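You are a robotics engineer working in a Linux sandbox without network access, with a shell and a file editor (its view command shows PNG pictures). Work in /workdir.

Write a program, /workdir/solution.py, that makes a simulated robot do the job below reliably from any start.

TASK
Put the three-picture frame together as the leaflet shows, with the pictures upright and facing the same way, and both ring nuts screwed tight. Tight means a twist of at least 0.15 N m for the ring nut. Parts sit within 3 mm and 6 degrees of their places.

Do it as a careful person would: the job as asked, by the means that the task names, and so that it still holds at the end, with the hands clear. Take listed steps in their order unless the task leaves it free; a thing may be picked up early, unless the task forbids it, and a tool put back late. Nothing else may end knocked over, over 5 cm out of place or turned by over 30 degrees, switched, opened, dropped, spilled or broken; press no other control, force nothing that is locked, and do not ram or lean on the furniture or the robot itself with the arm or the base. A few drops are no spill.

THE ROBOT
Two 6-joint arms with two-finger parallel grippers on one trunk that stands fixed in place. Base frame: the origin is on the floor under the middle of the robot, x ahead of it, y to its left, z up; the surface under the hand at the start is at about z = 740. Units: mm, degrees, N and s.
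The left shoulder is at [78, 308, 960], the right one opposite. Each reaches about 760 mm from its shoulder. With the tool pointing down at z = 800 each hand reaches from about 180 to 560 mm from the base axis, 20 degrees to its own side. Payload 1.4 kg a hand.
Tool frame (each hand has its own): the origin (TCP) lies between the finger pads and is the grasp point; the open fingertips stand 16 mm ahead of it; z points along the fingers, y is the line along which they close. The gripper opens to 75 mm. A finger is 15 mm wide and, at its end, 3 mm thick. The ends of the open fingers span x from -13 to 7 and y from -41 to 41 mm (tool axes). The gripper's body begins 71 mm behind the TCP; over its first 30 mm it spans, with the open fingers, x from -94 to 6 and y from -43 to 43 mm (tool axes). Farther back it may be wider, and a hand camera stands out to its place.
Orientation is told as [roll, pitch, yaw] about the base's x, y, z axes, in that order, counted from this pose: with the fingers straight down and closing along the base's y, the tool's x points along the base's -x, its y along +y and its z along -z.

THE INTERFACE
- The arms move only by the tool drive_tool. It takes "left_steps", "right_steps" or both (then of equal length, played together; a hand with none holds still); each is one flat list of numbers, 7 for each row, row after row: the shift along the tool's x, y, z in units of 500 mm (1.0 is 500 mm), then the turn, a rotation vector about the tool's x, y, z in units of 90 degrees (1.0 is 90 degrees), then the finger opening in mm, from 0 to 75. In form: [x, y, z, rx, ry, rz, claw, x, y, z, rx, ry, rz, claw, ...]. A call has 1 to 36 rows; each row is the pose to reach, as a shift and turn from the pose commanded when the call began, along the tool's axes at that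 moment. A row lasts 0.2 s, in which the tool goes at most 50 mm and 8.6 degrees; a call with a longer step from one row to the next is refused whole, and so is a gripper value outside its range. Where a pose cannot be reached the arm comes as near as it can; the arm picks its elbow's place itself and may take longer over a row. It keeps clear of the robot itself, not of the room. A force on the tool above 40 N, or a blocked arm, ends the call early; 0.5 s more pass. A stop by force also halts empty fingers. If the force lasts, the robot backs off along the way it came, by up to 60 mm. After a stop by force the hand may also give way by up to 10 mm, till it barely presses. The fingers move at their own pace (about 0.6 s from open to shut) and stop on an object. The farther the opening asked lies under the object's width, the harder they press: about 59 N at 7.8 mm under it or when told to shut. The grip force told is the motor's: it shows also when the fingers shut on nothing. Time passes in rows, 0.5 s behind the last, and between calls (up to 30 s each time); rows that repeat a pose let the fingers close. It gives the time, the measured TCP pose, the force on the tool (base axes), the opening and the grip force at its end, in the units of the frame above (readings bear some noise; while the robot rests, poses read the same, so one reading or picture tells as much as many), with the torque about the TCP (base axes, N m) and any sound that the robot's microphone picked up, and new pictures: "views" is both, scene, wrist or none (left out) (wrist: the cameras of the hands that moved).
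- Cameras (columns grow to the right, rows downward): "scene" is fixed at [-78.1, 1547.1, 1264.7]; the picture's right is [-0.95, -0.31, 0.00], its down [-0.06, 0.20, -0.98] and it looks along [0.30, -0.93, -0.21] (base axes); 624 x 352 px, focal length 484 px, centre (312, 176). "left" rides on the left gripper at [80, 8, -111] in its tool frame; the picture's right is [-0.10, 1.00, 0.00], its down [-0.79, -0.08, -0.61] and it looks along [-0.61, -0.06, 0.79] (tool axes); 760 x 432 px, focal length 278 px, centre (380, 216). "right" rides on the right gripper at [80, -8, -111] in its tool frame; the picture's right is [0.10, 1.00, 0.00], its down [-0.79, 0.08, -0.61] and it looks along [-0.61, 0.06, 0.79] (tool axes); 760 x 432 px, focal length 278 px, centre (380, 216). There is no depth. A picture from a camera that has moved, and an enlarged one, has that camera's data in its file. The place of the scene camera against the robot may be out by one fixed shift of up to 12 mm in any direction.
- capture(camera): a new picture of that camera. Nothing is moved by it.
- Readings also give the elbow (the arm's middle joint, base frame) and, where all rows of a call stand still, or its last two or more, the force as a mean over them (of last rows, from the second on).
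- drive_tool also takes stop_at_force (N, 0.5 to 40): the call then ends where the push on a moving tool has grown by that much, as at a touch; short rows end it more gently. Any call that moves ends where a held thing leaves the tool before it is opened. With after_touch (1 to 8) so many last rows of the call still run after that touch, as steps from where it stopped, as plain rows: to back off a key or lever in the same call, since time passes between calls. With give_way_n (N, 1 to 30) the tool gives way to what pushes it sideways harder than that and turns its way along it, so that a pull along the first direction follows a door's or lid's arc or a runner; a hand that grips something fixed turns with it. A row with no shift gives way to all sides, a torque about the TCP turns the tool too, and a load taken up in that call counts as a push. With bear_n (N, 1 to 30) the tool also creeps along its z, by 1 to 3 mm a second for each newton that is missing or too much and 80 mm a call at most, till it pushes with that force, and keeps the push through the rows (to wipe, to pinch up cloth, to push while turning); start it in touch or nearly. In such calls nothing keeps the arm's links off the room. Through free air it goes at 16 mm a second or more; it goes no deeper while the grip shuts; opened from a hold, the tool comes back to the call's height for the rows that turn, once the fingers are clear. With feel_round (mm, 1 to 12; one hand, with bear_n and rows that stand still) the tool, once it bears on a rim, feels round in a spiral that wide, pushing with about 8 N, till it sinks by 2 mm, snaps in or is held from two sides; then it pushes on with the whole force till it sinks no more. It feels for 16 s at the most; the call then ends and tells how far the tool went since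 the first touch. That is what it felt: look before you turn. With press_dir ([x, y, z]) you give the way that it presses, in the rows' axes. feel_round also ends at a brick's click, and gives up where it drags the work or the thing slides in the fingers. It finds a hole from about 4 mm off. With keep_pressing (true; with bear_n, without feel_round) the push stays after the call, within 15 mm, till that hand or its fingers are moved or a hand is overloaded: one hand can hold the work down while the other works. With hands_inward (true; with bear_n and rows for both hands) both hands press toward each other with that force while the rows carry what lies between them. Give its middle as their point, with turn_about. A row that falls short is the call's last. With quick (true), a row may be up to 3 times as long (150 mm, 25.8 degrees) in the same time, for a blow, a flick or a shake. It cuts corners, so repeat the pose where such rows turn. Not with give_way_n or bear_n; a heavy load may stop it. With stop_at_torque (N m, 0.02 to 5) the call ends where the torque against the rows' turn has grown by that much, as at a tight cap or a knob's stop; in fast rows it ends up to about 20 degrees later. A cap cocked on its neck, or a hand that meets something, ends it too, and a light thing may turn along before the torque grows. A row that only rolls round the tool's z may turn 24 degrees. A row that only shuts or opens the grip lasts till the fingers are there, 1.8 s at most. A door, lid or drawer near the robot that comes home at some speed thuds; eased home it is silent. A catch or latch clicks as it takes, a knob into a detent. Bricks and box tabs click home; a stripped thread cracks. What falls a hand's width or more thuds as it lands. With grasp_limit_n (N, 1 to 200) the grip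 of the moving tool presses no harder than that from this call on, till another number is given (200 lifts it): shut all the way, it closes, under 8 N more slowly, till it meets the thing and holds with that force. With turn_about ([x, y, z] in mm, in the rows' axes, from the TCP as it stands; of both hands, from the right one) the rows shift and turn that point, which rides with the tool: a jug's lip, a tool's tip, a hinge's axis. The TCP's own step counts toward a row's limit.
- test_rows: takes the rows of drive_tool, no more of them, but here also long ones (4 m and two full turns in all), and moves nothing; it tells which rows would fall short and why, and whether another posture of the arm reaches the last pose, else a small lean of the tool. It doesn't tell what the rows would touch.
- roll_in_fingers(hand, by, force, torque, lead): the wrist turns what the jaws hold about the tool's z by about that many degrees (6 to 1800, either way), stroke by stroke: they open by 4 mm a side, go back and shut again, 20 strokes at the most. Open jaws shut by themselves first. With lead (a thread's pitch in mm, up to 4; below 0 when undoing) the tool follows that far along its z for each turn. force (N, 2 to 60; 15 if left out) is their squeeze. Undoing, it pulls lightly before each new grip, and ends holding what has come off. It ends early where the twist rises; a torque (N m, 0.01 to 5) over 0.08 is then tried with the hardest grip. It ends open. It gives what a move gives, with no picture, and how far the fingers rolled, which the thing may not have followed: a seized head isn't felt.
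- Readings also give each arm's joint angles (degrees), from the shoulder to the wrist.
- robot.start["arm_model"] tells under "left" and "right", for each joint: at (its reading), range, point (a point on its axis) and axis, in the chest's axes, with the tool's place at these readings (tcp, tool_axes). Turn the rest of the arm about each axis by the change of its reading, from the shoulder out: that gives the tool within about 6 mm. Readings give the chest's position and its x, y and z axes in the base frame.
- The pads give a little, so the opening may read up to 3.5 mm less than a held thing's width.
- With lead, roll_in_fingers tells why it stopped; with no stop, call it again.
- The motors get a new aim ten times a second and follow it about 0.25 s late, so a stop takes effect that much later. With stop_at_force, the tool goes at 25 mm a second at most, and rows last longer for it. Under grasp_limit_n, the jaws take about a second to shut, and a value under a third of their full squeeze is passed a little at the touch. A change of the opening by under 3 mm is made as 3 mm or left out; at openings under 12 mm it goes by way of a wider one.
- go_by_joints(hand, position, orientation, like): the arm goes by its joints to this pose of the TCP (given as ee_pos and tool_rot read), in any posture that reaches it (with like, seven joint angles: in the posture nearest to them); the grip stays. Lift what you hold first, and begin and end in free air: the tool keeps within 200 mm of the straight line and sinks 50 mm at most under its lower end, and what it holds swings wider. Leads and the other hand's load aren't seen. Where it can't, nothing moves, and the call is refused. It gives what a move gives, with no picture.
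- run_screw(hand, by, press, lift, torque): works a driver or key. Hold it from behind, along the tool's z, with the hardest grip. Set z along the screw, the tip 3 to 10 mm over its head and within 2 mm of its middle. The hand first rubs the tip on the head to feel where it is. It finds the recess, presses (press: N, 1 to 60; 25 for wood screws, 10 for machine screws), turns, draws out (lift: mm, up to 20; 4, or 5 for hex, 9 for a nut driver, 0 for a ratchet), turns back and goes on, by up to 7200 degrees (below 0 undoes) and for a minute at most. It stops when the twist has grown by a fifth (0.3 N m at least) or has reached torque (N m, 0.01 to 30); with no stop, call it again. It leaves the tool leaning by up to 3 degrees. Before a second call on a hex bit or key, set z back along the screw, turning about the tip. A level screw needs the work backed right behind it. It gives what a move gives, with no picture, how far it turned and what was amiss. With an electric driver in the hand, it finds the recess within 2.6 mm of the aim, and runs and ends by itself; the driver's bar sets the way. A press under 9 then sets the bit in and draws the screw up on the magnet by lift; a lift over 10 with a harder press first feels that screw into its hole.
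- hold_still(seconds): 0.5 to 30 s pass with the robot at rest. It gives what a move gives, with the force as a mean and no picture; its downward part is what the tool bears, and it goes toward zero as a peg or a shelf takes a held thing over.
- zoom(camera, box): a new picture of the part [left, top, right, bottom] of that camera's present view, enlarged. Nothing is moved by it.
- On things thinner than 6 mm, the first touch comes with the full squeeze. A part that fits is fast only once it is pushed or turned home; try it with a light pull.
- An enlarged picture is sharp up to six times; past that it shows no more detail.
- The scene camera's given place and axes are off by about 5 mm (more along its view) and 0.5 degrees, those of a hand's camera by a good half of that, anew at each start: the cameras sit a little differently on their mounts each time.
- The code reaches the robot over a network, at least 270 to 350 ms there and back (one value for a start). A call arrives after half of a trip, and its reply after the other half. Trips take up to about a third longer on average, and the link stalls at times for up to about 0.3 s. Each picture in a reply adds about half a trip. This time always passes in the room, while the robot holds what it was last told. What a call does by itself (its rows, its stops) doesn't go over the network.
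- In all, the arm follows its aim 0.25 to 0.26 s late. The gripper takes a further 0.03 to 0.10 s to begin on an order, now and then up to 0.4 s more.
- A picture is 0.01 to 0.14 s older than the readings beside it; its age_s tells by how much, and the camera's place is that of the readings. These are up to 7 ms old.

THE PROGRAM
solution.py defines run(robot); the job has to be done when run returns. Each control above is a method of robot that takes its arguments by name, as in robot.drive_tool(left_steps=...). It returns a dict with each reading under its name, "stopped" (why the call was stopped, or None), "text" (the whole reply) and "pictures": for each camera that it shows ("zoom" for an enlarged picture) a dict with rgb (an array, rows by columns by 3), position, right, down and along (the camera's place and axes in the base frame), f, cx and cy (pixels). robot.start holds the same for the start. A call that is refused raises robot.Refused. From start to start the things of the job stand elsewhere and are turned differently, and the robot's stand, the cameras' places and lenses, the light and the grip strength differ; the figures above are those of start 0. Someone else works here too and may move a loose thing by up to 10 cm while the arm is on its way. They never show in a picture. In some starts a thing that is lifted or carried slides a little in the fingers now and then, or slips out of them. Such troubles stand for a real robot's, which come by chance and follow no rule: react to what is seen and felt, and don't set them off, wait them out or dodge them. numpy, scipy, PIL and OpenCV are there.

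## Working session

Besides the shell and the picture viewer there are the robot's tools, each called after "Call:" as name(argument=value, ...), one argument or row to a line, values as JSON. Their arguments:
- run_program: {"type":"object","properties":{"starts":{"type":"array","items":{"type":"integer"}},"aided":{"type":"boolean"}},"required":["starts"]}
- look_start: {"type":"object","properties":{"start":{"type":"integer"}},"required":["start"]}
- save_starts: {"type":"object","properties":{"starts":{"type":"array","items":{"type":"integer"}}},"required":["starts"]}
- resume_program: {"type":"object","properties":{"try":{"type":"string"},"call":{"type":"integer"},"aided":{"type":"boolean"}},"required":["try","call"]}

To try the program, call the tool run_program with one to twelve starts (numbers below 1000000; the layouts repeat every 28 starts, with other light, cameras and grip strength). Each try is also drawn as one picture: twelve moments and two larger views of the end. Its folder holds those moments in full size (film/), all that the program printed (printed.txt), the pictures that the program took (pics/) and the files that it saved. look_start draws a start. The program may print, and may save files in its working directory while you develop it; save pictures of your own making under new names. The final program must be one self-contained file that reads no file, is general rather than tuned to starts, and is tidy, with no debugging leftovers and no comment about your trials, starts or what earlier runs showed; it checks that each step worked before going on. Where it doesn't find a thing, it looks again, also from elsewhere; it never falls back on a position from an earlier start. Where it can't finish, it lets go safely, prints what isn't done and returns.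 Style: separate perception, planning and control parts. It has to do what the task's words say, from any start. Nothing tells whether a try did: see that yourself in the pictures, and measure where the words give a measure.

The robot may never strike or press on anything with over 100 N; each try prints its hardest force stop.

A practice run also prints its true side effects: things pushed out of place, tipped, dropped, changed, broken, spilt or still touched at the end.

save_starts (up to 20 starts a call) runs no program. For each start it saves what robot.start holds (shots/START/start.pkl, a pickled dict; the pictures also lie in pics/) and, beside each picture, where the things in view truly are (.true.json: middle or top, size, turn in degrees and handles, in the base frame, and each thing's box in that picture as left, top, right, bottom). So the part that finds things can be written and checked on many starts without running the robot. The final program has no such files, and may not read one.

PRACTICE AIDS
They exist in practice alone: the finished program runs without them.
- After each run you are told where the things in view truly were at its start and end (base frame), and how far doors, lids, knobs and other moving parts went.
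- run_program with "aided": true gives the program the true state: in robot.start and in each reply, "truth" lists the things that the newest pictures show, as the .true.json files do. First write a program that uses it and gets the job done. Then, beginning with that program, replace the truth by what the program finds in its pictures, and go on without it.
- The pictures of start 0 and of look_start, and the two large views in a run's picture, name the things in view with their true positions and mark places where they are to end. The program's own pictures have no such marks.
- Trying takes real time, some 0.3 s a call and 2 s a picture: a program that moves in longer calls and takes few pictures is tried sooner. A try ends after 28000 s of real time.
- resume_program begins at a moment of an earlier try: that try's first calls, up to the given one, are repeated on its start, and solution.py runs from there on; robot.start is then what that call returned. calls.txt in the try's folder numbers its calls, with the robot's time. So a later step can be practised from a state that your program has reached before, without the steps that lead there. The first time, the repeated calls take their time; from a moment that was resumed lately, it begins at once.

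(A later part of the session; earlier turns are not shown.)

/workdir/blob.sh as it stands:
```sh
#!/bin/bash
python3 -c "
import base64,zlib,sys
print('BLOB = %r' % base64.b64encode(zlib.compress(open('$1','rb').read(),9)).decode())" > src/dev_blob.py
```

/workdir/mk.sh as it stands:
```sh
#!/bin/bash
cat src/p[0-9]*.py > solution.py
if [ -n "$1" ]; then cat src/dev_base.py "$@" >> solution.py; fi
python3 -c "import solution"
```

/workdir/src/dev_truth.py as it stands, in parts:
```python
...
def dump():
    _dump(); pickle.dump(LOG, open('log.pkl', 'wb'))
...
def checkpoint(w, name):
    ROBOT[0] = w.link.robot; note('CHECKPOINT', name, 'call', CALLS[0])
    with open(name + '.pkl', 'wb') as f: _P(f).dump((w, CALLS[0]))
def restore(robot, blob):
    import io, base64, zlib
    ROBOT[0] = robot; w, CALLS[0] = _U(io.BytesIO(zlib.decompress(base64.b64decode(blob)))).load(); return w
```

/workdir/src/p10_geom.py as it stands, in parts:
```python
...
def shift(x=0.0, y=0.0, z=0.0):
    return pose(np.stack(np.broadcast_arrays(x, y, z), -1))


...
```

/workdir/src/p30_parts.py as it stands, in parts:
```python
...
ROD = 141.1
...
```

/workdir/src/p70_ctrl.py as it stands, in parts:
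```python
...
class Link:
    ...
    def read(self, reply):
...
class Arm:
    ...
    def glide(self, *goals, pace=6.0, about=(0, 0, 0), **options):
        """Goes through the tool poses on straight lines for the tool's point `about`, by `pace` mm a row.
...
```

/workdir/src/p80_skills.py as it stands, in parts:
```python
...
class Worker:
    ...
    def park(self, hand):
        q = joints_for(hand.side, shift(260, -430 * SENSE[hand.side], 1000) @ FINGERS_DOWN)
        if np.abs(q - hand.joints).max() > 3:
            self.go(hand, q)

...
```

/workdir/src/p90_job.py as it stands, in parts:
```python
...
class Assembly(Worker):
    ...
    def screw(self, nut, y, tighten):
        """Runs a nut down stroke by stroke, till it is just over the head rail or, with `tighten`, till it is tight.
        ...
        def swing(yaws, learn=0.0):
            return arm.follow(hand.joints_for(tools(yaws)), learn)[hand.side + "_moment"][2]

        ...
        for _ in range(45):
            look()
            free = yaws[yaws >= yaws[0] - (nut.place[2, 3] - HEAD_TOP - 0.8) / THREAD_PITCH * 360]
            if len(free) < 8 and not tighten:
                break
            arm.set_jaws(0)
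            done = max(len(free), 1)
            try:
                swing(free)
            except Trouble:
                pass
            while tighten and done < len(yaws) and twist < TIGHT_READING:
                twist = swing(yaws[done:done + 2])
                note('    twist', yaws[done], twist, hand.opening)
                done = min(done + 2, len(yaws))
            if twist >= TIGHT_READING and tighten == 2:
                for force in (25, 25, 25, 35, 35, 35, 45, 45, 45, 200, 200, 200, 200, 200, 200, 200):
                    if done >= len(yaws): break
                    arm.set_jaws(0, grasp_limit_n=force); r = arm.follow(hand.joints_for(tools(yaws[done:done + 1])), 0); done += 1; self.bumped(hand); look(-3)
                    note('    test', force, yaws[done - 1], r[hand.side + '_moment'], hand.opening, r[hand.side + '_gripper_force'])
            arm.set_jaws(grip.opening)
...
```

```bash
cd /workdir; cat src/p60_plan.py src/p61_grips.py src/p70_ctrl.py
```

```text
# ======================================================================================================================
# Planning: clearance, routes and viewpoints
# ======================================================================================================================

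class Trouble(Exception):
    """A step cannot go on as planned."""


Grip = namedtuple("Grip", "tool width opening cost sink final", defaults=[0.0, True])
Move = namedtuple("Move", "cost hand grip place final")

TRUNK = np.array([((-300, -440, 0), (160, 440, 880)), ((-300, -380, 0), (115, 380, 1100))], float)
ARM_BOXES = {1: np.array([((-45, -45, -45), (45, 45, 309))], float), 2: np.array([((-45, -45, -45), (290, 45, 105))], float)}


def box_distance(points, boxes):
    """How far points lie outside the nearest box; below zero inside one."""
    beyond = np.maximum(boxes[:, 0] - points[..., None, :], points[..., None, :] - boxes[:, 1])
    return (np.linalg.norm(np.maximum(beyond, 0), axis=-1) + np.minimum(beyond.max(-1), 0)).min(-1)


def strain(q):
    """How near a posture is to a straight elbow or to the end of a joint's range; infinite where there is none."""
    room = np.minimum(q - JOINT_RANGES[0], JOINT_RANGES[1] - q) / (15, 15, 45, 15, 15, 12)
    return np.nan_to_num(np.square(np.maximum(1 - room, 0)).sum(-1), nan=np.inf)


def joint_path(side, corners, length=32.0, degrees=6.0):
    """Joint angles, row by row, along straight joint-space legs; the tool starts and stops softly."""
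    fine = np.concatenate([np.linspace(a, b, 40)[bool(k):] for k, (a, b) in enumerate(zip(corners, corners[1:]))])
    steps = offset(tool_at(side, fine[:-1]), tool_at(side, fine[1:]))
    rows = np.r_[0, np.cumsum(np.maximum(np.linalg.norm(steps[:, :3], axis=1) / length, np.linalg.norm(steps[:, 3:], axis=1) / degrees))]
    pace = np.ones(int(rows[-1]) + 3)
    pace[[0, -1]], pace[[1, -2]] = 0.3, 0.7
    marks = np.cumsum(pace) / pace.sum() * rows[-1]
    return np.stack([np.interp(marks, rows, column) for column in fine.T], 1)


class Planner:
    """Finds poses and routes that are within reach and clear of everything on the map."""
    DETOUR = 0.45

    def __init__(self, world):
        self.world = world

    def clearance(self, T, balls, but=()):
        """For each pose, the gap between balls that ride on it and the table and the things that are not carried."""
        points = apply(T, balls[:, :3])
        gap = points[..., 2] - TABLE + FLOOR_GIVE
        for thing in self.world.things:
            if thing not in but and not isinstance(thing.carrier, Hand):
                local = apply(inv(thing.pose), points)
                around = np.array([thing.kind.bounds[:, 0].min(0), thing.kind.bounds[:, 1].max(0)])
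                near = np.all((local > around[0] - 90) & (local < around[1] + 90), -1)
                gap[near] = np.minimum(gap[near], box_distance(local[near], thing.kind.bounds))
        return (gap - balls[:, 3]).min(-1)

    def elbow_room(self, hand, q):
        """For each posture, the gap between the hand with its forearm and the rest of the robot."""
        poses = hand.links(q)
        balls = gripper_balls(hand.opening)[::3]
        forearm = np.array([(x, 0, 55) for x in (60, 130, 190, 245)], float)
        points = np.concatenate([apply(poses[:, 6], balls[:, :3]), apply(poses[:, 2], forearm)], 1)
        other = next(h for h in self.world.hands.values() if h is not hand)
        theirs = other.links(other.joints)
        bulk = np.array([((-94, -62, -260), (110, 62, -50)), ((-60, -50, -50), (8, 50, 16))], float)
        gap = np.min([box_distance(apply(inv(theirs[k]), points), boxes) for k, boxes in {6: bulk, **ARM_BOXES}.items()], 0)
        gap = (gap - np.r_[balls[:, 3], [45] * 4]).min(1)
        return np.minimum(gap, (box_distance(points[:, :-4], TRUNK) - balls[:, 3]).min(1))

    def bulk(self, hand):
        """The balls of a hand and of what it carries."""
        loads = [np.c_[apply(t.place, t.kind.balls[:, :3]), t.kind.balls[:, 3]] for t in self.world.things if t.carrier is hand]
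        return np.concatenate([gripper_balls(hand.opening)] + loads)

    def raised(self, hand, q, height):
        """Postures that take the tool straight up, and draw it in toward the shoulder where it has to be."""
        T = tool_at(hand.side, q)
        inward = unit((shoulder(hand.side) - T[:3, 3]) * (1, 1, 0))
        for drawn in (0, 0.3, 0.6, 1.0):
            way = joints_for(hand.side, pose(np.outer(np.linspace(0, height, 1 + height // 25), drawn * inward + EZ)) @ T)
            if np.isfinite(way).all():
                return [q, *way[1:]]
        return [q]

    def route(self, hand, goal):
        """Joint angles that lead to the posture `goal`, over the things if the straight way is not clear."""
        if not np.isfinite(goal).all():
            raise Trouble(f"the {hand.side} arm cannot reach")
        start, balls = hand.joints, self.bulk(hand)
        ends = np.minimum(self.clearance(hand.tool_at(np.array([start, goal])), balls), 20)
        options = []
        for first, last in sorted(itertools.product((0, 50, 100, 150), repeat=2), key=sum):
            corners = self.raised(hand, start, first) + self.raised(hand, goal, last)[::-1]
            probe = joint_path(hand.side, corners, 8.0, 3.0)
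            poses = hand.tool_at(probe)
            aside = [np.linalg.norm(poses[:, :2, 3] - poses[k, :2, 3], axis=1) + np.abs(probe - probe[k])[:, 4:].max(1) for k in (0, -1)]
            wanted = np.minimum(np.minimum(ends[0] + 0.3 * aside[0], ends[1] + 0.3 * aside[1]) - 2, 20)
            short = max((wanted - self.clearance(poses, balls)).max(), (15 - self.elbow_room(hand, probe[::3])).max())
            if short <= 0:
                return joint_path(hand.side, corners)
            options.append((short, corners))
        short, corners = min(options, key=lambda option: option[0])
        note('ROUTE short', short)
        if short > 10:
            raise Trouble(f"the {hand.side} arm has no clear way")
        return joint_path(hand.side, corners)

    def viewpoint(self, hand, point, distance, wanted=None, room=25.0):
        """A posture in which the camera sees a point past the fingertips, if given looking along `wanted`."""
        azimuth = np.degrees(np.arctan2(*(point - shoulder(hand.side))[1::-1]))
        swing, lean, roll, far = (g.ravel() for g in np.meshgrid(np.arange(-90, 91, 30), np.arange(-10, 71, 10),
                                                                 np.arange(-90, 91, 30), (1.0, 1.25, 1.6)))
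        R = turn(2, azimuth + swing) @ turn(1, -lean) @ turn(2, roll) @ FINGERS_DOWN
        ray = unit(np.array([-0.36, 0, 1]))
        poses = pose(point) @ R @ pose(-hand.mount[:3, 3] - np.outer(distance * far, ray))
        q = hand.joints_for(poses)
        cost = 0.5 * strain(q) + np.abs(q - hand.joints).max(1) / 150 + 2 * (far - 1)
        cost += 3 * (1 - ((R[:, :3, :3] @ ray) @ unit(np.atleast_2d((0.5, 0, -1) if wanted is None else wanted)).T).max(1))
        balls = self.bulk(hand)
        screens = [(hand.camera @ seen, boxes, grow) for seen, boxes, grow in self.world.blockers(hand, hand)]
        for k in np.argsort(np.nan_to_num(cost, nan=np.inf))[:min(200, np.isfinite(cost).sum())]:
            back = inv(poses[k] @ hand.mount)
            sight = apply(back, [point])
            if (self.clearance(poses[k:k + 1], balls)[0] > room and self.elbow_room(hand, q[k:k + 1])[0] > 40
                    and not hidden(sight - 30 * unit(sight), [(back @ T, boxes, grow) for T, boxes, grow in screens])[0]):
                return q[k]
        raise Trouble(f"the {hand.side} camera cannot be brought there")

    def effort(self, hand, places, grips, but=(), gap=3.0):
        """How awkward each grip is on a thing at these places (the first is where it is taken or let go), with the
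        hand's way in and way up; infinite where it is impossible."""
        tools = stack([places])[None] @ stack([grip.tool for grip in grips])[:, None]
        ways = np.concatenate([tools, tools[:, :1] @ shift(z=-45), shift(z=25) @ tools[:, -1:]], 1)
        strains = strain(hand.joints_for(ways))
        cost = strains.mean(1) + 3 * strains[:, :-2].max(1)
        for k in np.flatnonzero(np.isfinite(cost)):
            balls = gripper_balls(grips[k].opening)
            room = min(self.clearance(ways[k], balls, but).min(), self.clearance(ways[k, :1], gripper_balls(grips[k].width + 6), but)[0],
                       (box_distance(apply(ways[k], balls[:, :3]), TRUNK) - balls[:, 3]).min() - 12)
            cost[k] += np.inf if room < gap else 0.2 * np.exp((gap - room) / 5)
        return cost

    def next_move(self, thing, grips, goals, spots=(), shunned=()):
        """The first move on the easiest way to one of the goals, by way of spots on the table where that is needed:
        the cost of the whole way, the hand, the grip, and where to put the thing. Tool poses near the shunned
        ones have failed before."""
        hands = list(self.world.hands.values())
        own = [thing] + [rider for rider in self.world.things if rider.carrier is thing]

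        def efforts(places, but):
            return np.array([[self.effort(hand, place, grips, but) for hand in hands] for place in places])

        here = efforts([thing.pose], [thing])[0] + [grip.cost for grip in grips]
        for tool in shunned:
            here += 0.5 * np.exp(-np.square(offset(tool, thing.pose @ stack([grip.tool for grip in grips])) / 20).sum(1))
        keep = [k for k, grip in enumerate(grips) if grip.final or k in np.argsort(here.min(0))[:12]]
        grips, here = [grips[k] for k in keep], here[:, keep]
        base = np.array([grip.cost if grip.final else np.inf for grip in grips])
        places, there, rest = list(goals), efforts(goals, own) + np.where(np.isfinite(base), 0, np.inf), np.zeros(len(goals))
        if (here + there).min() > self.DETOUR and len(spots):
            places, there = places + list(spots), np.concatenate([there, efforts(spots, own)])
            rest = np.r_[rest, np.full(len(spots), np.inf)]
            for _ in range(3):
                onward = (there + rest[:, None, None]).min(0) + base
                rest[len(goals):] = (there[len(goals):] + onward).min((1, 2)) + self.DETOUR
        total = here + there + rest[:, None, None]
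        place, hand, grip = np.unravel_index(total.argmin(), total.shape)
        return Move(total.min(), hands[hand], grips[grip], stack([places[place]])[0], place < len(goals))


def grip_at(point, frame, lean, bite=0.0):
    """The tool's pose with its fingers `lean` degrees off the frame's -z, and `point` `bite` mm ahead of the TCP."""
    return pose(point) @ frame @ turn(1, -lean) @ FINGERS_DOWN @ shift(z=-bite)


def post_grips():
    by_grooves = [Grip(grip_at((0, 0, 70), turn(2, yaw), lean), 17.9, 42, (lean - 15) ** 2 / 4000 + 0.4 * (lean < 0))
                  for yaw in (0, 180) for lean in range(-30, 51, 10)]
    by_faces = [Grip(grip_at((0, 0, 70), turn(2, yaw), lean), 20.0, 42, 0.1 + (lean - 5) ** 2 / 2500 + 0.4 * (lean < 0))
                for yaw in (90, 270) for lean in range(-30, 51, 10)]
    return by_grooves + by_faces


def card_grips():
    return [Grip(grip_at((0, 0, 60), np.eye(4), lean, 8), 70.0, WIDEST, (lean - 25) ** 2 / 2000) for lean in range(5, 51, 5)]


def head_grips():
    return [Grip(grip_at((0, 0, 8), turn(2, yaw) @ shift(x=along), lean, 11.5 - lean / 12), 34.0, 56, (lean - 20) ** 2 / 3000 + (along / 130) ** 2)
            for yaw in (90, 270) for along in (0, -35, -70) for lean in range(0, 41, 10)]


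RING = np.array([0, 0, 25.2])
LYING = shift(z=11.15) @ turn(1, 105)


def lying_tool(point, frame, lean, width, height):
    """The tool's pose on a point of a nut that lies as LYING tells, with the lowest fingertip this high."""
    tool = grip_at(apply(LYING, point), frame, lean, 10)
    tips = apply(tool, gripper_balls(width + 6)[:, :3])
    lowest = tips[np.abs(tips[:, 2] - tips[:, 2].min()) < 0.5].mean(0)
    aside = (apply(LYING, point) - lowest) @ frame[:3, 0] * frame[:3, 0] * (1, 1, 0) * min(abs(lean) / 30, 1) * (0.6 if lean > 0 else 0.3)
    return inv(LYING) @ pose(aside) @ shift(z=height - lowest[2]) @ tool


def lying_nut_grips():
    """Grips across the barrel, the higher ones for a nut next to a rim, and across the edges of the ring."""
    grips = []
    for yaw, skew, lean, roll in itertools.product((0, 180), (-30, -15, 0, 15, 30), (-12, 0, 15, 30, 42), (-30, -15, 0, 15, 30)):
        for height in (1.5, 6.5) if abs(roll) < 20 else (1.0,):
            tool = lying_tool((0, 0, 6), turn(2, yaw + skew) @ turn(0, roll), lean, 16.0, height - 0.1 * abs(roll) * (height > 5))
            cost = (lean ** 2 + 3 * roll ** 2 + 4 * skew ** 2) / 12000 + 0.3 * (height > 5)
            grips.append(Grip(tool, 16.0 + abs(skew) / 8, 30, cost, 0.0, skew == 0 and abs(roll) < 20 and height < 5))
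    return grips + [Grip(lying_tool(RING, turn(2, 0), -32, 24.0, 0.7), 24.0, 42, 0.15, 1.5)]


def standing_nut_grips():
    return [turning_grip(yaw, lean) for yaw in (0, 70, 90, 110, 180, 250, 270, 290) for lean in (10, 20, 30, 40)]


def turning_grip(yaw, lean):
    """A grip from above on an upright nut: on its barrel, or at a yaw of 0 or 180 on the edges of its ring."""
    return Grip(grip_at((0, 0, 7), turn(2, yaw), lean, 16), 16.0 if yaw % 180 else 24.0, 44, lean ** 2 / 8000 + 0.1 * (yaw % 180 == 0))


# ======================================================================================================================
# Control: the link to the robot, and arms that make up for their own friction
# ======================================================================================================================

class Link:
    """Makes the calls, and hands every reading on to the map."""

    def __init__(self, robot, world):
        self.robot, self.world = robot, world
        self.read(robot.start)

    def call(self, control, **arguments):
        try:
            reply = getattr(self.robot, control)(**arguments)
        except self.robot.Refused as refusal:
            raise Trouble(f"{control} was refused: {refusal}") from refusal
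        self.read(reply)
        return reply

    def read(self, reply):
        for side, hand in self.world.hands.items():
            if side + "_ee_pos" not in reply:
                continue
            q = np.delete(np.array(reply[side + "_joint angles"], float), 2)
            tool = pose(reply[side + "_ee_pos"], Rotation.from_euler("xyz", reply[side + "_tool_rot"], degrees=True).as_matrix())
            J = joint_jacobian(side, q)
            q += np.linalg.solve(J.T @ J + 0.5 * np.eye(6), J.T @ offset(tool_at(side, q), tool @ FINGERS_DOWN))
            if hand.reading is not None:
                hand.play = np.clip(hand.play - (q - hand.reading) / 0.15, -1, 1)
                self.world.moved(hand, np.abs(q - hand.reading).max())
            hand.reading, hand.opening = q, float(reply[side + "_grip_width"])


class Arm:
    """Moves one hand. A joint stops short of its command by a lag that depends on the way it last went;
    the commands lead by that lag, which is learned as the arm moves."""
    FRICTION = np.array([0.38, 0.8, 0.68, 0.42, 0.42, 0.4])

    def __init__(self, link, hand):
        self.link, self.hand, self.side = link, hand, hand.side
        self.commanded, self.jaws = None, WIDEST
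        self.centre, self.band = np.zeros(6), self.FRICTION.copy()
        self.synchronise()

    def synchronise(self):
        """Gives the arm an absolute command, so that the rows that follow start from a known pose."""
        q = np.clip(self.hand.reading + self.centre, *JOINT_RANGES)
        self.commanded = tool_at(self.side, q)
        angles = Rotation.from_matrix((self.commanded @ inv(FINGERS_DOWN))[:3, :3]).as_euler("xyz", degrees=True)
        self.link.call("go_by_joints", hand=self.side, position=self.commanded[:3, 3].tolist(), orientation=angles.tolist(),
                       like=np.insert(q, 2, 0).tolist())

    def send(self, poses, jaws=None, **options):
        """Commands these poses, a row each. Any stop is trouble, unless it only tells that something shifted in the
        jaws as they moved."""
        standing, self.jaws = jaws is not None, self.jaws if jaws is None else float(jaws)
        while len(poses):
            rows = np.c_[offset(self.commanded, poses) / (500, 500, 500, 90, 90, 90), np.full(len(poses), self.jaws)][:36]
            rows = rows[np.maximum.accumulate(np.linalg.norm(rows[:, 3:6], axis=1)) < 1.9]
            reply = self.link.call("drive_tool", **{self.side + "_steps": rows.ravel().tolist()}, **options)
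            self.commanded, poses = poses[len(rows) - 1], poses[len(rows):]
            astray = np.linalg.norm(self.commanded[:3, 3] - tool_at(self.side, self.hand.reading)[:3, 3]) > 35
            if reply["stopped"] or astray:
                self.synchronise()
                if not standing:
                    raise Trouble(f"the {self.side} arm was stopped: {reply['stopped'] or 'it fell short'}")
                return self.link.call("drive_tool", **{self.side + "_steps": [0, 0, 0, 0, 0, 0, self.jaws] * 3})
        return reply

    def follow(self, path, learn=0.4, **options):
        """Takes the joints along a path. Where nothing is in the way, the share `learn` of the miss corrects the lag."""
        hand, path = self.hand, np.asarray(path, float)
        if not np.isfinite(path).all():
            raise Trouble(f"the {self.side} arm cannot reach")
        anchor = hand.joints
        way, run, aims = np.zeros(6), np.zeros(6), []
        for q in path:
            going = np.abs(q - anchor) > np.where(way == np.sign(q - anchor), 0.0, 0.03)
            turned = going & (np.sign(q - anchor) != way)
            run = np.where(turned, 0, run) + going * np.abs(q - anchor)
            way, anchor = np.where(going, np.sign(q - anchor), way), np.where(going, q, anchor)
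            aims.append(anchor + way * self.band * np.interp(run, (0, 0.1, 0.8, 2), (0.2, 0.62, 0.8, 1)))
        poses = tool_at(self.side, np.array(aims) + self.centre)
        reply = self.send(stack([self.commanded @ nudge(offset(self.commanded, poses[0]) / 2), poses]), **options)
        hand.play = np.where(run > 1.0, -way, hand.play)
        short = learn * np.clip(anchor - hand.joints, -1, 1) * (run > 0.5)
        self.centre += 0.8 * short
        self.band = np.clip(self.band + 0.2 * short * way, 0.6 * self.FRICTION, 1.5 * self.FRICTION)
        return reply

    def glide(self, *goals, pace=6.0, about=(0, 0, 0), **options):
        """Goes through the tool poses on straight lines for the tool's point `about`, by `pace` mm a row.
        A wrist joint that would only stick and slip is held still, and the big joints make up for it."""
        hand, point = self.hand, pose(about)
        corners = [T @ point for T in (hand.pose, *goals)]
        poses = []
        for a, b in zip(corners, corners[1:]):
            d = offset(a, b)
            count = int(max(np.linalg.norm(d[:3]) / pace, np.linalg.norm(d[3:]) / min(0.6 * pace, 5.0))) + 1
            poses.append(a @ nudge(np.outer(np.arange(1, count + 1) / count, d)) @ inv(point))
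        path = hand.joints_for(stack(poses))
        still = (np.abs(path - hand.joints).max(0) < 0.55) & (np.arange(6) > 2)
        J = (adjoint(inv(point)) @ joint_jacobian(self.side, hand.joints))[:3]
        withheld = (path - hand.joints) * still
        path = path - withheld + np.pad(withheld @ np.linalg.solve(J[:, :3], J).T, ((0, 0), (0, 3)))
        return self.follow(path, **options)

    def trim(self, step):
        """Turns some joints by small angles. Each swings out first, so that it always comes in from the same side."""
        out = -np.array([1.2, 1.8, 1.8, 2, 2, 2.5]) * (step != 0)
        self.follow(self.hand.joints + step + np.outer((0.7, 1, 1, 0.75, 0.5, 0.3, 0.15, 0.05, 0), out), learn=0.7)

    def dip(self, degrees):
        """Lowers the tool by the shoulder alone: the other joints stay stuck, so the way is known exactly."""
        self.follow(self.hand.joints + np.outer(np.linspace(0.2, 1, 5), degrees * np.eye(6)[1]), learn=0)

    def set_jaws(self, opening, rows=3, **options):
        return self.send(stack([self.commanded] * rows), opening, **options)


class Eye:
    """Takes pictures with one hand's camera and corrects the map by them."""

    def __init__(self, link, hand):
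        self.link, self.world, self.hand = link, link.world, hand
        first = Shot(link.robot.start["pictures"][hand.side])
        self.focal, self.size = first.f, first.size

    def shoot(self, points=None, margin=12.0):
        """The whole picture, or the closest enlargement that shows these points with a margin in mm."""
        if points is not None:
            seen = apply(inv(self.hand.camera), np.reshape(points, (-1, 3)))
            pixels = self.focal * seen[:, :2] / np.maximum(seen[:, 2:], 1) + self.size / 2
            rim = self.focal * margin / max(seen[:, 2].min(), 50)
            half = self.size / 2 * max(1 / 6, ((np.ptp(pixels, axis=0) + 2 * rim) / self.size).max())
            if half[0] < 0.42 * self.size[0]:
                middle = np.clip((pixels.min(0) + pixels.max(0)) / 2, half, self.size - half)
                reply = self.link.call("zoom", camera=self.hand.side, box=np.r_[middle - half, middle + half].tolist())
                return Shot(reply["pictures"]["zoom"])
        return Shot(self.link.call("capture", camera=self.hand.side)["pictures"][self.hand.side])

    def fit(self, shot, body, shape=None, least=0.55):
        """Fits a thing where it is expected, and corrects the map if enough of its outline is found there."""
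        seen, _, doubt = self.world.expect(body, self.hand)
        fit = fit_shape(shape or body.kind.shape, seen, shot, self.world.blockers(self.hand, body), doubt)
        step = offset(seen, fit.seen)
        fit.found = fit.support > least and fit.pieces >= 8 and step @ np.linalg.solve(doubt, step) < 60
        if fit.found:
            self.world.saw(body, self.hand, fit)
        return fit
```

```bash
cd /workdir; cat src/dev_base.py src/dev_truth.py src/dev_nut.py src/dev_post.py; W=150 ./nt 025_start4 | grep -v 'trim\|  aim' | tail -70
```

```text
import pickle, traceback, time
np.set_printoptions(precision=2, suppress=True, linewidth=200)
VIEWS = []; NOTES = []
def note(*a):
    NOTES.append(' '.join(str(x) for x in a))
_fit = Eye.fit
def fit_logged(self, shot, body, shape=None, *a, **k):
    seen, _, doubt = self.world.expect(body, self.hand); bl = self.world.blockers(self.hand, body); t0 = time.process_time()
    f = _fit(self, shot, body, shape, *a, **k)
    name = 'fingers' if isinstance(body, Hand) else body.kind.name
    if not hasattr(shot, 'jpg'): shot.jpg = cv2.imencode('.jpg', shot.rgb[..., ::-1], [1, 97, cv2.IMWRITE_JPEG_SAMPLING_FACTOR, cv2.IMWRITE_JPEG_SAMPLING_FACTOR_444])[1]
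    VIEWS.append(dict(jpg=shot.jpg, f=shot.f, cx=shot.centre[0] + .5, cy=shot.centre[1] + .5, name=name, side=self.hand.side, expected=seen, doubt=doubt, blockers=bl,
                      seen=f.seen, support=f.support, found=f.found, opening=self.hand.opening, camera=self.hand.camera, reading=self.hand.reading.copy(), call=CALLS[0]))
    note('  v%d' % (len(VIEWS) - 1), self.hand.side[0], name, 'z%.1f' % (shot.f / 278), 'sup %.2f' % f.support, f.pieces, '' if f.found else 'LOST', offset(seen, f.seen), 'sd', np.sqrt(np.diag(doubt)).round(1), '%.1fs' % (time.process_time() - t0))
    return f
Eye.fit = fit_logged
CALLS = [0]; TRUTH = {}
_call = Link.call
def call_logged(self, control, **k):
    CALLS[0] += 1
    r = _call(self, control, **k)
    if r.get('truth'): TRUTH['last'] = r['truth']
    if r.get('stopped'): note('STOP', CALLS[0], r['stopped'][:110])
    for key in r:
        if not key.startswith(('left_', 'right_', 'chest', 'time', 'text', 'truth', 'pictures', 'stopped')) and 'allow' not in key and key != 'taken' and control != 'zoom': note('KEY', CALLS[0], key, str(r[key])[:150])
    return r
Link.call = call_logged
def dump():
    pickle.dump(VIEWS, open('views.pkl', 'wb')); open('notes.txt', 'w').write('\n'.join(NOTES) + '\n')
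def truths(robot):
    T = {}
    for t in robot.start['truth']: T.setdefault(t['name'], []).append(t)
    return T
def true_pose(t, kind, sign=1):
    return pose(t['centre']) @ turn(2, t['yaw'] + 90) @ turn(1, sign * t['tilt']) @ pose(-kind.middle)
LOG = []
_send = Arm.send
def send_logged(self, poses, jaws=None, **options):
    r = _send(self, poses, jaws, **options); s = self.side
    LOG.append(dict(call=CALLS[0], side=s, cmd=self.commanded.copy(), q=self.hand.reading.copy(), F=r[s + '_force'], M=r[s + '_moment'], w=r[s + '_grip_width'], g=r[s + '_gripper_force'], t=r['time']))
    return r
Arm.send = send_logged
_dump = dump
def dump():
    _dump(); pickle.dump(LOG, open('log.pkl', 'wb'))
np.set_printoptions(formatter={'float_kind': lambda x: '%.2f' % x})
def note(*a): NOTES.append(' '.join('%.2f' % x if isinstance(x, float) else str(x) for x in a))
def truth_survey(w):
    seen = {}
    for h in w.hands: w.park(h); w.calibrate(h)
    for h in w.hands:
        for x, y in ((450, 260), (520, 60)):
            w.go(h, w.planner.viewpoint(h, np.array([x, -SENSE[h.side] * y, 750.]), 400, room=150)); w.eyes[h].shoot()
            for t in TRUTH['last']: seen[t['name'], tuple(t['centre'])] = t
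        w.park(h)
    W = w.world; w.posts, w.nuts, w.cards, w.trays = [], [], {}, []
    for (n, c), t in seen.items():
        if n == 'foot rail': w.foot = W.add(FOOT, shift(c[0], c[1], RAIL_TOP), spread(2, 2, .3, .1, .1, .5))
        flat = spread(2, 2, .3, .3, .3, 3)
        if n == 'grooved post': w.posts.append(W.add(POST, true_pose(t, POST), flat)); W.add(COLLAR, np.eye(4), 1e-4 * np.eye(6), w.posts[-1])
        if n.endswith('picture'): w.cards[n.split()[1]] = o = W.add(CARD, true_pose(t, CARD), flat); W.add(STAND, np.eye(4), 1e-4 * np.eye(6), o)
        if n == 'head rail': w.head = W.add(HEAD, true_pose(t, HEAD) @ turn(2, 0), flat)
        if n == 'ring nut': w.nuts.append(W.add(NUT, true_pose(t, NUT, -1) @ turn(2, 180), spread([2] * 3, [4] * 3)))
        if n.endswith('tray'): w.trays.append(W.add(TRAY, shift(c[0], c[1], TABLE) @ turn(2, t['yaw'] + 90), np.eye(6)))
        if n == 'frame post tray':
            for y in (-40, 50): W.add(PEG, shift(70, y, 5), np.eye(6), w.trays[-1])
        if n == 'picture frame leaflet': W.add(Kind('leaflet', None, [((-70, -215, 0), (70, 215, 270))]), shift(c[0], c[1], TABLE) @ turn(2, t['yaw'] + 90), np.eye(6))
def truth_of(name, near):
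    c = [t for t in TRUTH['last'] if t['name'] == name]
    t = min(c, key=lambda t: np.linalg.norm(np.array(t['centre']) - near)) if c else None
    return t and (t['centre'], t['yaw'], t['tilt'])
import copy
class _P(pickle.Pickler):
    def persistent_id(self, o):
        if isinstance(o, Kind): return ('kind', o.name, o.bounds)
        if o is ROBOT[0]: return ('robot',)
        if isinstance(o, type) and globals().get(o.__name__) is o: return ('class', o.__name__)
class _U(pickle.Unpickler):
    def persistent_load(self, p):
        if p[0] == 'robot': return ROBOT[0]
        if p[0] == 'class': return globals()[p[1]]
        return next((k for k in globals().values() if isinstance(k, Kind) and k.name == p[1]), None) or Kind(p[1], None, p[2])
ROBOT = [None]
def checkpoint(w, name):
    ROBOT[0] = w.link.robot; note('CHECKPOINT', name, 'call', CALLS[0])
    with open(name + '.pkl', 'wb') as f: _P(f).dump((w, CALLS[0]))
def restore(robot, blob):
    import io, base64, zlib
    ROBOT[0] = robot; w, CALLS[0] = _U(io.BytesIO(zlib.decompress(base64.b64decode(blob)))).load(); return w
def AGAIN(attempt): return False
def run(robot):
  try:
    w = restore(robot, BLOB); W = w.world; w.link.read(robot.start); w.trays = [t for t in W.things if t.kind is TRAY]
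    for y in (-40, 50): W.add(PEG, shift(70, y, 5), np.eye(6), max(w.trays, key=lambda t: t.pose[1, 3]))
    a, b = w.nuts
    w.set_nut(a, -ROD); w.screw(a, -ROD, False); checkpoint(w, 'a')
    w.set_nut(b, ROD); w.screw(b, ROD, True); checkpoint(w, 'b')
    w.screw(a, -ROD, True); w.screw(b, ROD, True); checkpoint(w, 'c'); w.screw(a, -ROD, 2)
    for h in w.hands: w.park(h)
  except Exception: traceback.print_exc(); checkpoint(w, 'fail')
  finally: dump()
def AGAIN(attempt): return attempt < 1
def nut_test(w):
    foot, W = w.foot, w.world
    nut = min(w.nuts, key=lambda n: tilt_of(n.pose) + n.pose[0, 3] / 10)
    if tilt_of(nut.pose) > 45: w.stand_up(nut)
    hand, lean, yaws = w.best_swing(apply(foot.pose, (0, ROD, 92))); note('swing', hand.side, lean, yaws[0], yaws[-1]); arm = w.arms[hand]
    tool = turning_grip(0, lean).tool
    w.fetch(nut, [turning_grip(a, lean) for a in (0, 90, 180, 270)], [foot.pose @ shift(0, ROD, 100) @ turn(2, a) for a in range(0, 360, 45)], w.spots([np.eye(4)]), hand)
    facing = turn(2, yaws[0]) @ tool @ nut.place; facing = turn(2, np.degrees(np.arctan2(facing[1, 0], facing[0, 0])))
    mouth = shift(0, ROD, ROD_TOP) @ facing
    def look(): w.check_hold(nut, foot, also=apply(foot.pose, [(0, ROD, 40)]))
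    w.carry(nut, foot.pose @ shift(z=28) @ mouth); w.eyes[hand].fit(w.eyes[hand].shoot(), foot)
    w.peck(nut, foot, mouth, np.zeros((1, 3)), look, (0.6, 0.6), 7)
    def tell(what, r):
        s = hand.side; p = inv(foot.pose) @ hand.pose @ inv(tool)
        note(what, 'c%d' % CALLS[0], p[:3, 3] - (0, ROD, ROD_TOP), 'yaw %.0f' % np.degrees(np.arctan2(p[1, 0], p[0, 0])), 'F', np.array(r[s + '_force']), 'M', np.array(r[s + '_moment']), 'w', hand.opening, r.get('sound') or '')
    def see():
        W.loosen(nut, spread([1] * 3, 2, 2, 8)); ok = w.look(hand, nut, foot, also=apply(foot.pose, [(0, ROD, 70)])); p = inv(foot.pose) @ nut.pose
        note('  nut', ok, p[:3, 3] - (0, ROD, ROD_TOP), 'tilt %.1f yaw %.0f' % (tilt_of(p), np.degrees(np.arctan2(p[1, 0], p[0, 0]))), truth_of('ring nut', nut.pose[:3, 3])); return p[2, 3]
    checkpoint(w, 'onrod'); z = see()
    for k in range(7):
        hold = nut.place if k == 0 else inv(tool)
        base = facing @ turn(2, -yaws[0]) if k == 0 else np.eye(4)
        for part in np.array_split(yaws, 3):
            tell('turn', arm.follow(hand.joints_for(foot.pose @ shift(0, ROD, z - (4 if k == 0 else 2)) @ base @ turn(2, part) @ inv(hold)), learn=0))
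        z = see(); W.hand_over(nut, foot); arm.set_jaws(44); z = see()
        tell('back', arm.follow(hand.joints_for(foot.pose @ shift(0, ROD, z) @ turn(2, yaws[::-1]) @ tool))); z = see()
        tell('grip', arm.set_jaws(0, 2)); W.hand_over(nut, hand)
    arm.set_jaws(44); arm.glide(hand.pose @ shift(z=-40))
def run(robot):
  try:
    w = Assembly(robot); W, P = w.world, w.planner; truth_survey(w); foot = w.foot; w.standing = {}
    for h in w.hands:
        for k in range(2):
            w.go(h, P.viewpoint(h, foot.pose[:3, 3] - (0, 60 * SENSE[h.side], 0), 260, np.array([.5, -(k * .6 - .7) * SENSE[h.side], -1]))); w.eyes[h].fit(w.eyes[h].shoot(), foot)
        w.park(h)
    if foot.pose[1, 3] > -100: return nut_test(w)
    for y in (-40.55, -121.6, 40.55, 121.6): w.set_post(y)
    checkpoint(w, 'posts')
    for n, y in (('elephant', 0), ('flower', 81.1), ('fish', -81.1)): w.set_card(w.cards[n], y)
    w.park(w.right); checkpoint(w, 'cards'); w.set_head(); checkpoint(w, 'head')
  except Exception: traceback.print_exc()
  finally: dump()
  nut z 89.62 yaw -33.7 ([515.0, -271.0, 885.0], 56.0, 0) ([515.0, -130.0, 856.0], 90.0, 0)
  nut z 89.25 yaw 147.6 ([515.0, -271.0, 885.0], -123.0, 0) ([515.0, -130.0, 856.0], 90.0, 0)
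  nut z 89.15 yaw 147.8 ([515.0, -271.0, 885.0], -123.0, 0) ([515.0, -130.0, 856.0], 90.0, 0)
  nut z 88.80 yaw -31.7 ([515.0, -271.0, 884.0], 58.0, 0) ([515.0, -130.0, 856.0], 90.0, 0)
  nut z 88.65 yaw -31.0 ([515.0, -271.0, 884.0], 58.0, 0) ([515.0, -130.0, 856.0], 90.0, 0)
  nut z 88.39 yaw 150.6 ([515.0, -271.0, 884.0], -120.0, 0) ([515.0, -130.0, 856.0], 90.0, 0)
  nut z 88.49 yaw 150.5 ([515.0, -271.0, 884.0], -120.0, 0) ([515.0, -130.0, 856.0], 90.0, 0)
  nut z 88.07 yaw -25.7 ([515.0, -271.0, 884.0], 64.0, 0) ([515.0, -130.0, 856.0], 90.0, 0)
  nut z 88.07 yaw -25.9 ([515.0, -271.0, 884.0], 64.0, 0) ([515.0, -130.0, 856.0], 90.0, 0)
  nut z 87.68 yaw 156.3 ([515.0, -271.0, 883.0], -114.0, 0) ([515.0, -130.0, 856.0], 90.0, 0)
  nut z 87.71 yaw 156.2 ([515.0, -271.0, 883.0], -114.0, 0) ([515.0, -130.0, 856.0], 90.0, 0)
  nut z 87.71 yaw 112.8 ([515.0, -271.0, 883.0], -157.0, 0) ([515.0, -130.0, 856.0], 90.0, 0)
  nut z 87.80 yaw 112.9 ([515.0, -271.0, 883.0], -157.0, 0) ([515.0, -130.0, 856.0], 90.0, 0)
  nut z 87.50 yaw 56.1 ([515.0, -271.0, 883.0], 146.0, 0) ([515.0, -130.0, 856.0], 90.0, 0)
  nut z 87.58 yaw 56.7 ([515.0, -271.0, 883.0], 146.0, 0) ([515.0, -130.0, 856.0], 90.0, 0)
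CHECKPOINT a call 537
move ring nut 1.13 left lean 75 16.00 [409.43 -130.25 751.68] False
  near [-0.78 -0.94 -0.65 0.07 0.05 0.16]
take ring nut left miss [1.92 0.83 -1.00 -0.16 -0.21 0.33] width 14.30
put down 5 [1.69 -1.91 0.42]
move ring nut 0.29 right lean 73 24.00 [515.65 10.49 867.86] True
  near [-0.46 0.96 0.44 0.00 -0.09 0.17]
take ring nut right miss [-0.71 -0.71 -0.55 0.05 -0.20 0.01] width 22.80
views [0.99 0.09 -0.08] [0.15 -0.93 -0.32] 286.25 q [46.45 28.46 108.61 -23.38 132.71 19.55]
  PECK c574 [0.22 -0.43 -4.04]
  nut at [0.00 -0.32 -4.00 -0.38 -1.45 -0.69]
NUT ON [-0.01 141.13 92.00] ([515.0, 11.0, 887.0], 88.0, 0)
swing left 25.00 -95.00 35.00
  nut z 91.87 yaw -1.9 ([515.0, 11.0, 887.0], 88.0, 0) ([515.0, -130.0, 856.0], 90.0, 0)
  nut z 91.78 yaw -1.9 ([515.0, 11.0, 887.0], 88.0, 0) ([515.0, -130.0, 856.0], 90.0, 0)
  nut z 91.73 yaw -1.2 ([515.0, 11.0, 887.0], 88.0, 0) ([515.0, -130.0, 856.0], 90.0, 0)
STOP 591 stopped in row 1 (left hand): the held thing left the tool; the commanded pose is now the measured one
  nut z 91.41 yaw -145.5 ([515.0, 11.0, 887.0], -56.0, 0) ([515.0, -130.0, 856.0], 90.0, 0)
  nut z 91.41 yaw -146.6 ([515.0, 11.0, 887.0], -56.0, 0) ([515.0, -130.0, 856.0], 90.0, 0)
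  nut z 91.01 yaw 98.2 ([515.0, 11.0, 886.0], -171.0, 0) ([515.0, -130.0, 856.0], 90.0, 0)
  nut z 91.13 yaw 97.4 ([515.0, 11.0, 886.0], -171.0, 0) ([515.0, -130.0, 856.0], 90.0, 0)
  nut z 90.79 yaw -22.2 ([515.0, 11.0, 886.0], 68.0, 0) ([515.0, -130.0, 856.0], 90.0, 0)
  nut z 90.81 yaw -21.6 ([515.0, 11.0, 886.0], 68.0, 0) ([515.0, -130.0, 856.0], 90.0, 0)
  nut z 90.57 yaw -145.0 ([515.0, 11.0, 886.0], -56.0, 0) ([515.0, -130.0, 856.0], 90.0, 0)
  nut z 90.60 yaw -146.9 ([515.0, 11.0, 886.0], -56.0, 0) ([515.0, -130.0, 856.0], 90.0, 0)
  nut z 90.31 yaw 98.9 ([515.0, 11.0, 886.0], -171.0, 0) ([515.0, -130.0, 856.0], 90.0, 0)
  nut z 90.38 yaw 98.4 ([515.0, 11.0, 886.0], -171.0, 0) ([515.0, -130.0, 856.0], 90.0, 0)
  nut z 89.97 yaw -20.9 ([516.0, 11.0, 885.0], 70.0, 0) ([515.0, -130.0, 856.0], 90.0, 0)
  nut z 90.04 yaw -20.0 ([516.0, 11.0, 885.0], 70.0, 0) ([515.0, -130.0, 856.0], 90.0, 0)
  nut z 89.75 yaw -146.0 ([515.0, 11.0, 885.0], -56.0, 0) ([515.0, -130.0, 856.0], 90.0, 0)
  nut z 89.77 yaw -147.7 ([515.0, 11.0, 885.0], -56.0, 0) ([515.0, -130.0, 856.0], 90.0, 0)
  nut z 89.50 yaw 95.0 ([516.0, 11.0, 885.0], -174.0, 0) ([515.0, -130.0, 856.0], 90.0, 0)
  nut z 89.57 yaw 95.6 ([516.0, 11.0, 885.0], -174.0, 0) ([515.0, -130.0, 856.0], 90.0, 0)
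  nut z 89.27 yaw -24.5 ([516.0, 11.0, 885.0], 66.0, 0) ([515.0, -130.0, 856.0], 90.0, 0)
  nut z 89.32 yaw -23.8 ([516.0, 11.0, 885.0], 66.0, 0) ([515.0, -130.0, 856.0], 90.0, 0)
  nut z 88.99 yaw -145.1 ([515.0, 11.0, 884.0], -56.0, 0) ([515.0, -130.0, 856.0], 90.0, 0)
  nut z 89.07 yaw -147.1 ([515.0, 11.0, 884.0], -56.0, 0) ([515.0, -130.0, 856.0], 90.0, 0)
  nut z 88.63 yaw 95.7 ([515.0, 11.0, 884.0], -173.0, 0) ([515.0, -130.0, 856.0], 90.0, 0)
  nut z 88.83 yaw 96.2 ([515.0, 11.0, 884.0], -173.0, 0) ([515.0, -130.0, 856.0], 90.0, 0)
  nut z 88.28 yaw -24.1 ([515.0, 11.0, 884.0], 66.0, 0) ([515.0, -130.0, 856.0], 90.0, 0)
  nut z 88.52 yaw -23.4 ([515.0, 11.0, 884.0], 66.0, 0) ([515.0, -130.0, 856.0], 90.0, 0)
  nut z 88.03 yaw -144.7 ([515.0, 11.0, 884.0], -55.0, 0) ([515.0, -130.0, 856.0], 90.0, 0)
  nut z 88.24 yaw -146.6 ([515.0, 11.0, 884.0], -55.0, 0) ([515.0, -130.0, 856.0], 90.0, 0)
  nut z 87.80 yaw 98.6 ([515.0, 11.0, 883.0], -170.0, 0) ([515.0, -130.0, 856.0], 90.0, 0)
  nut z 88.03 yaw 98.4 ([515.0, 11.0, 883.0], -170.0, 0) ([515.0, -130.0, 856.0], 90.0, 0)
  nut z 87.59 yaw -20.9 ([516.0, 11.0, 883.0], 70.0, 0) ([515.0, -130.0, 856.0], 90.0, 0)
  nut z 87.78 yaw -19.7 ([516.0, 11.0, 883.0], 70.0, 0) ([515.0, -130.0, 856.0], 90.0, 0)
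    twist -55.00 0.14 15.60
    twist -65.00 0.10 15.60
    twist -75.00 0.11 15.60
    twist -85.00 0.11 15.60
    twist -95.00 0.08 15.60
  nut z 87.26 yaw -145.5 ([515.0, 11.0, 883.0], -56.0, 0) ([515.0, -130.0, 856.0], 90.0, 0)
  nut z 87.52 yaw -147.6 ([516.0, 11.0, 883.0], -56.0, 0) ([515.0, -130.0, 856.0], 90.0, 0)
CHECKPOINT fail call 694
```

```bash
cd /workdir; python3 - <<'E'
s=open('src/p90_job.py').read()
s=s.replace("""            try:
                swing(free)
            except Trouble:
                pass
""","""            try:
                if done > 1:
                    swing(free)
            except Trouble:
                pass
""")
open('src/p90_job.py','w').write(s)
E
cat > src/dev_nut.py <<'E'
def AGAIN(attempt): return False
def run(robot):
  try:
    w = restore(robot, BLOB); W = w.world; w.link.read(robot.start)
    a, b = w.nuts
    w.arms[w.left].glide(shift(z=45) @ w.left.pose, pace=10, learn=0)
    w.screw(b, ROD, True); checkpoint(w, 'b')
    w.screw(a, -ROD, True); w.screw(b, ROD, True); checkpoint(w, 'c'); w.screw(a, -ROD, 2)
    for h in w.hands: w.park(h)
  except Exception: traceback.print_exc(); checkpoint(w, 'fail')
  finally: dump()
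E
tail -5 runs/025_start4/calls.txt; ./blob.sh runs/025_start4/fail.pkl; ./mk.sh src/dev_truth.py src/dev_blob.py src/dev_nut.py
```

```text
690 1592.4 s drive_tool
691 1592.8 s zoom
692 1599.7 s drive_tool
693 1600.1 s zoom
694 1603.3 s drive_tool
```

```bash
cd /workdir; sed -i 's/    w.arms\[w.left\].glide(shift/    w.arms[w.left].set_jaws(44); w.arms[w.left].glide(shift/' src/dev_nut.py; ./mk.sh src/dev_truth.py src/dev_blob.py src/dev_nut.py
```

```text
(no output)
```

Call:
resume_program(
  try="025_start4",
  call=694,
  aided=true,
)

```text
start 4: the program ran to its end; ended at 1977 s after 216 calls; force stops 0; side effects: none; picture: runs/026_start4/film.png
truly, at the start (base frame, mm): grooved post middle [377.0, 236.0, 788.0], turned -94.0 degrees; grooved post middle [371.0, 146.0, 788.0], turned -94.0 degrees; grooved post middle [447.0, 231.0, 788.0], turned -94.0 degrees; grooved post middle [441.0, 141.0, 788.0], turned -94.0 degrees; small flower picture middle [471.0, -499.0, 780.0], turned -94.0 degrees; small elephant picture middle [371.0, -492.0, 780.0], turned -94.0 degrees; small fish picture middle [571.0, -505.0, 780.0], turned -94.0 degrees; head rail middle [478.0, -401.0, 753.0], turned -4.0 degrees; ring nut middle [589.0, 131.0, 751.0], turned -65.0 degrees; ring nut middle [572.0, 195.0, 751.0], turned -30.0 degrees; foot rail middle [515.0, -130.0, 815.0], turned -90.0 degrees; frame holder middle [515.0, -130.0, 753.0], turned -90.0 degrees; small picture tray middle [474.0, -463.0, 749.0], turned -94.0 degrees; frame post tray middle [473.0, 179.0, 748.0], turned -94.0 degrees
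truly, at the end (base frame, mm): grooved post middle [516.0, -8.0, 810.0], turned 90.0 degrees; grooved post middle [515.0, -170.0, 810.0], turned -90.0 degrees; grooved post middle [516.0, -89.0, 810.0], turned -90.0 degrees; grooved post middle [515.0, -250.0, 810.0], turned 90.0 degrees; small flower picture middle [516.0, -49.0, 812.0], turned -90.0 degrees; small elephant picture middle [515.0, -129.0, 812.0], turned -90.0 degrees; small fish picture middle [514.0, -210.0, 812.0], turned -90.0 degrees; head rail middle [515.0, -130.0, 856.0], turned 90.0 degrees; ring nut middle [514.0, -270.0, 882.0], turned -110.0 degrees; ring nut middle [516.0, 12.0, 882.0], turned 27.0 degrees; small picture tray middle [474.0, -463.0, 749.0], turned -94.0 degrees; frame post tray middle [473.0, 179.0, 748.0], turned -94.0 degrees
```

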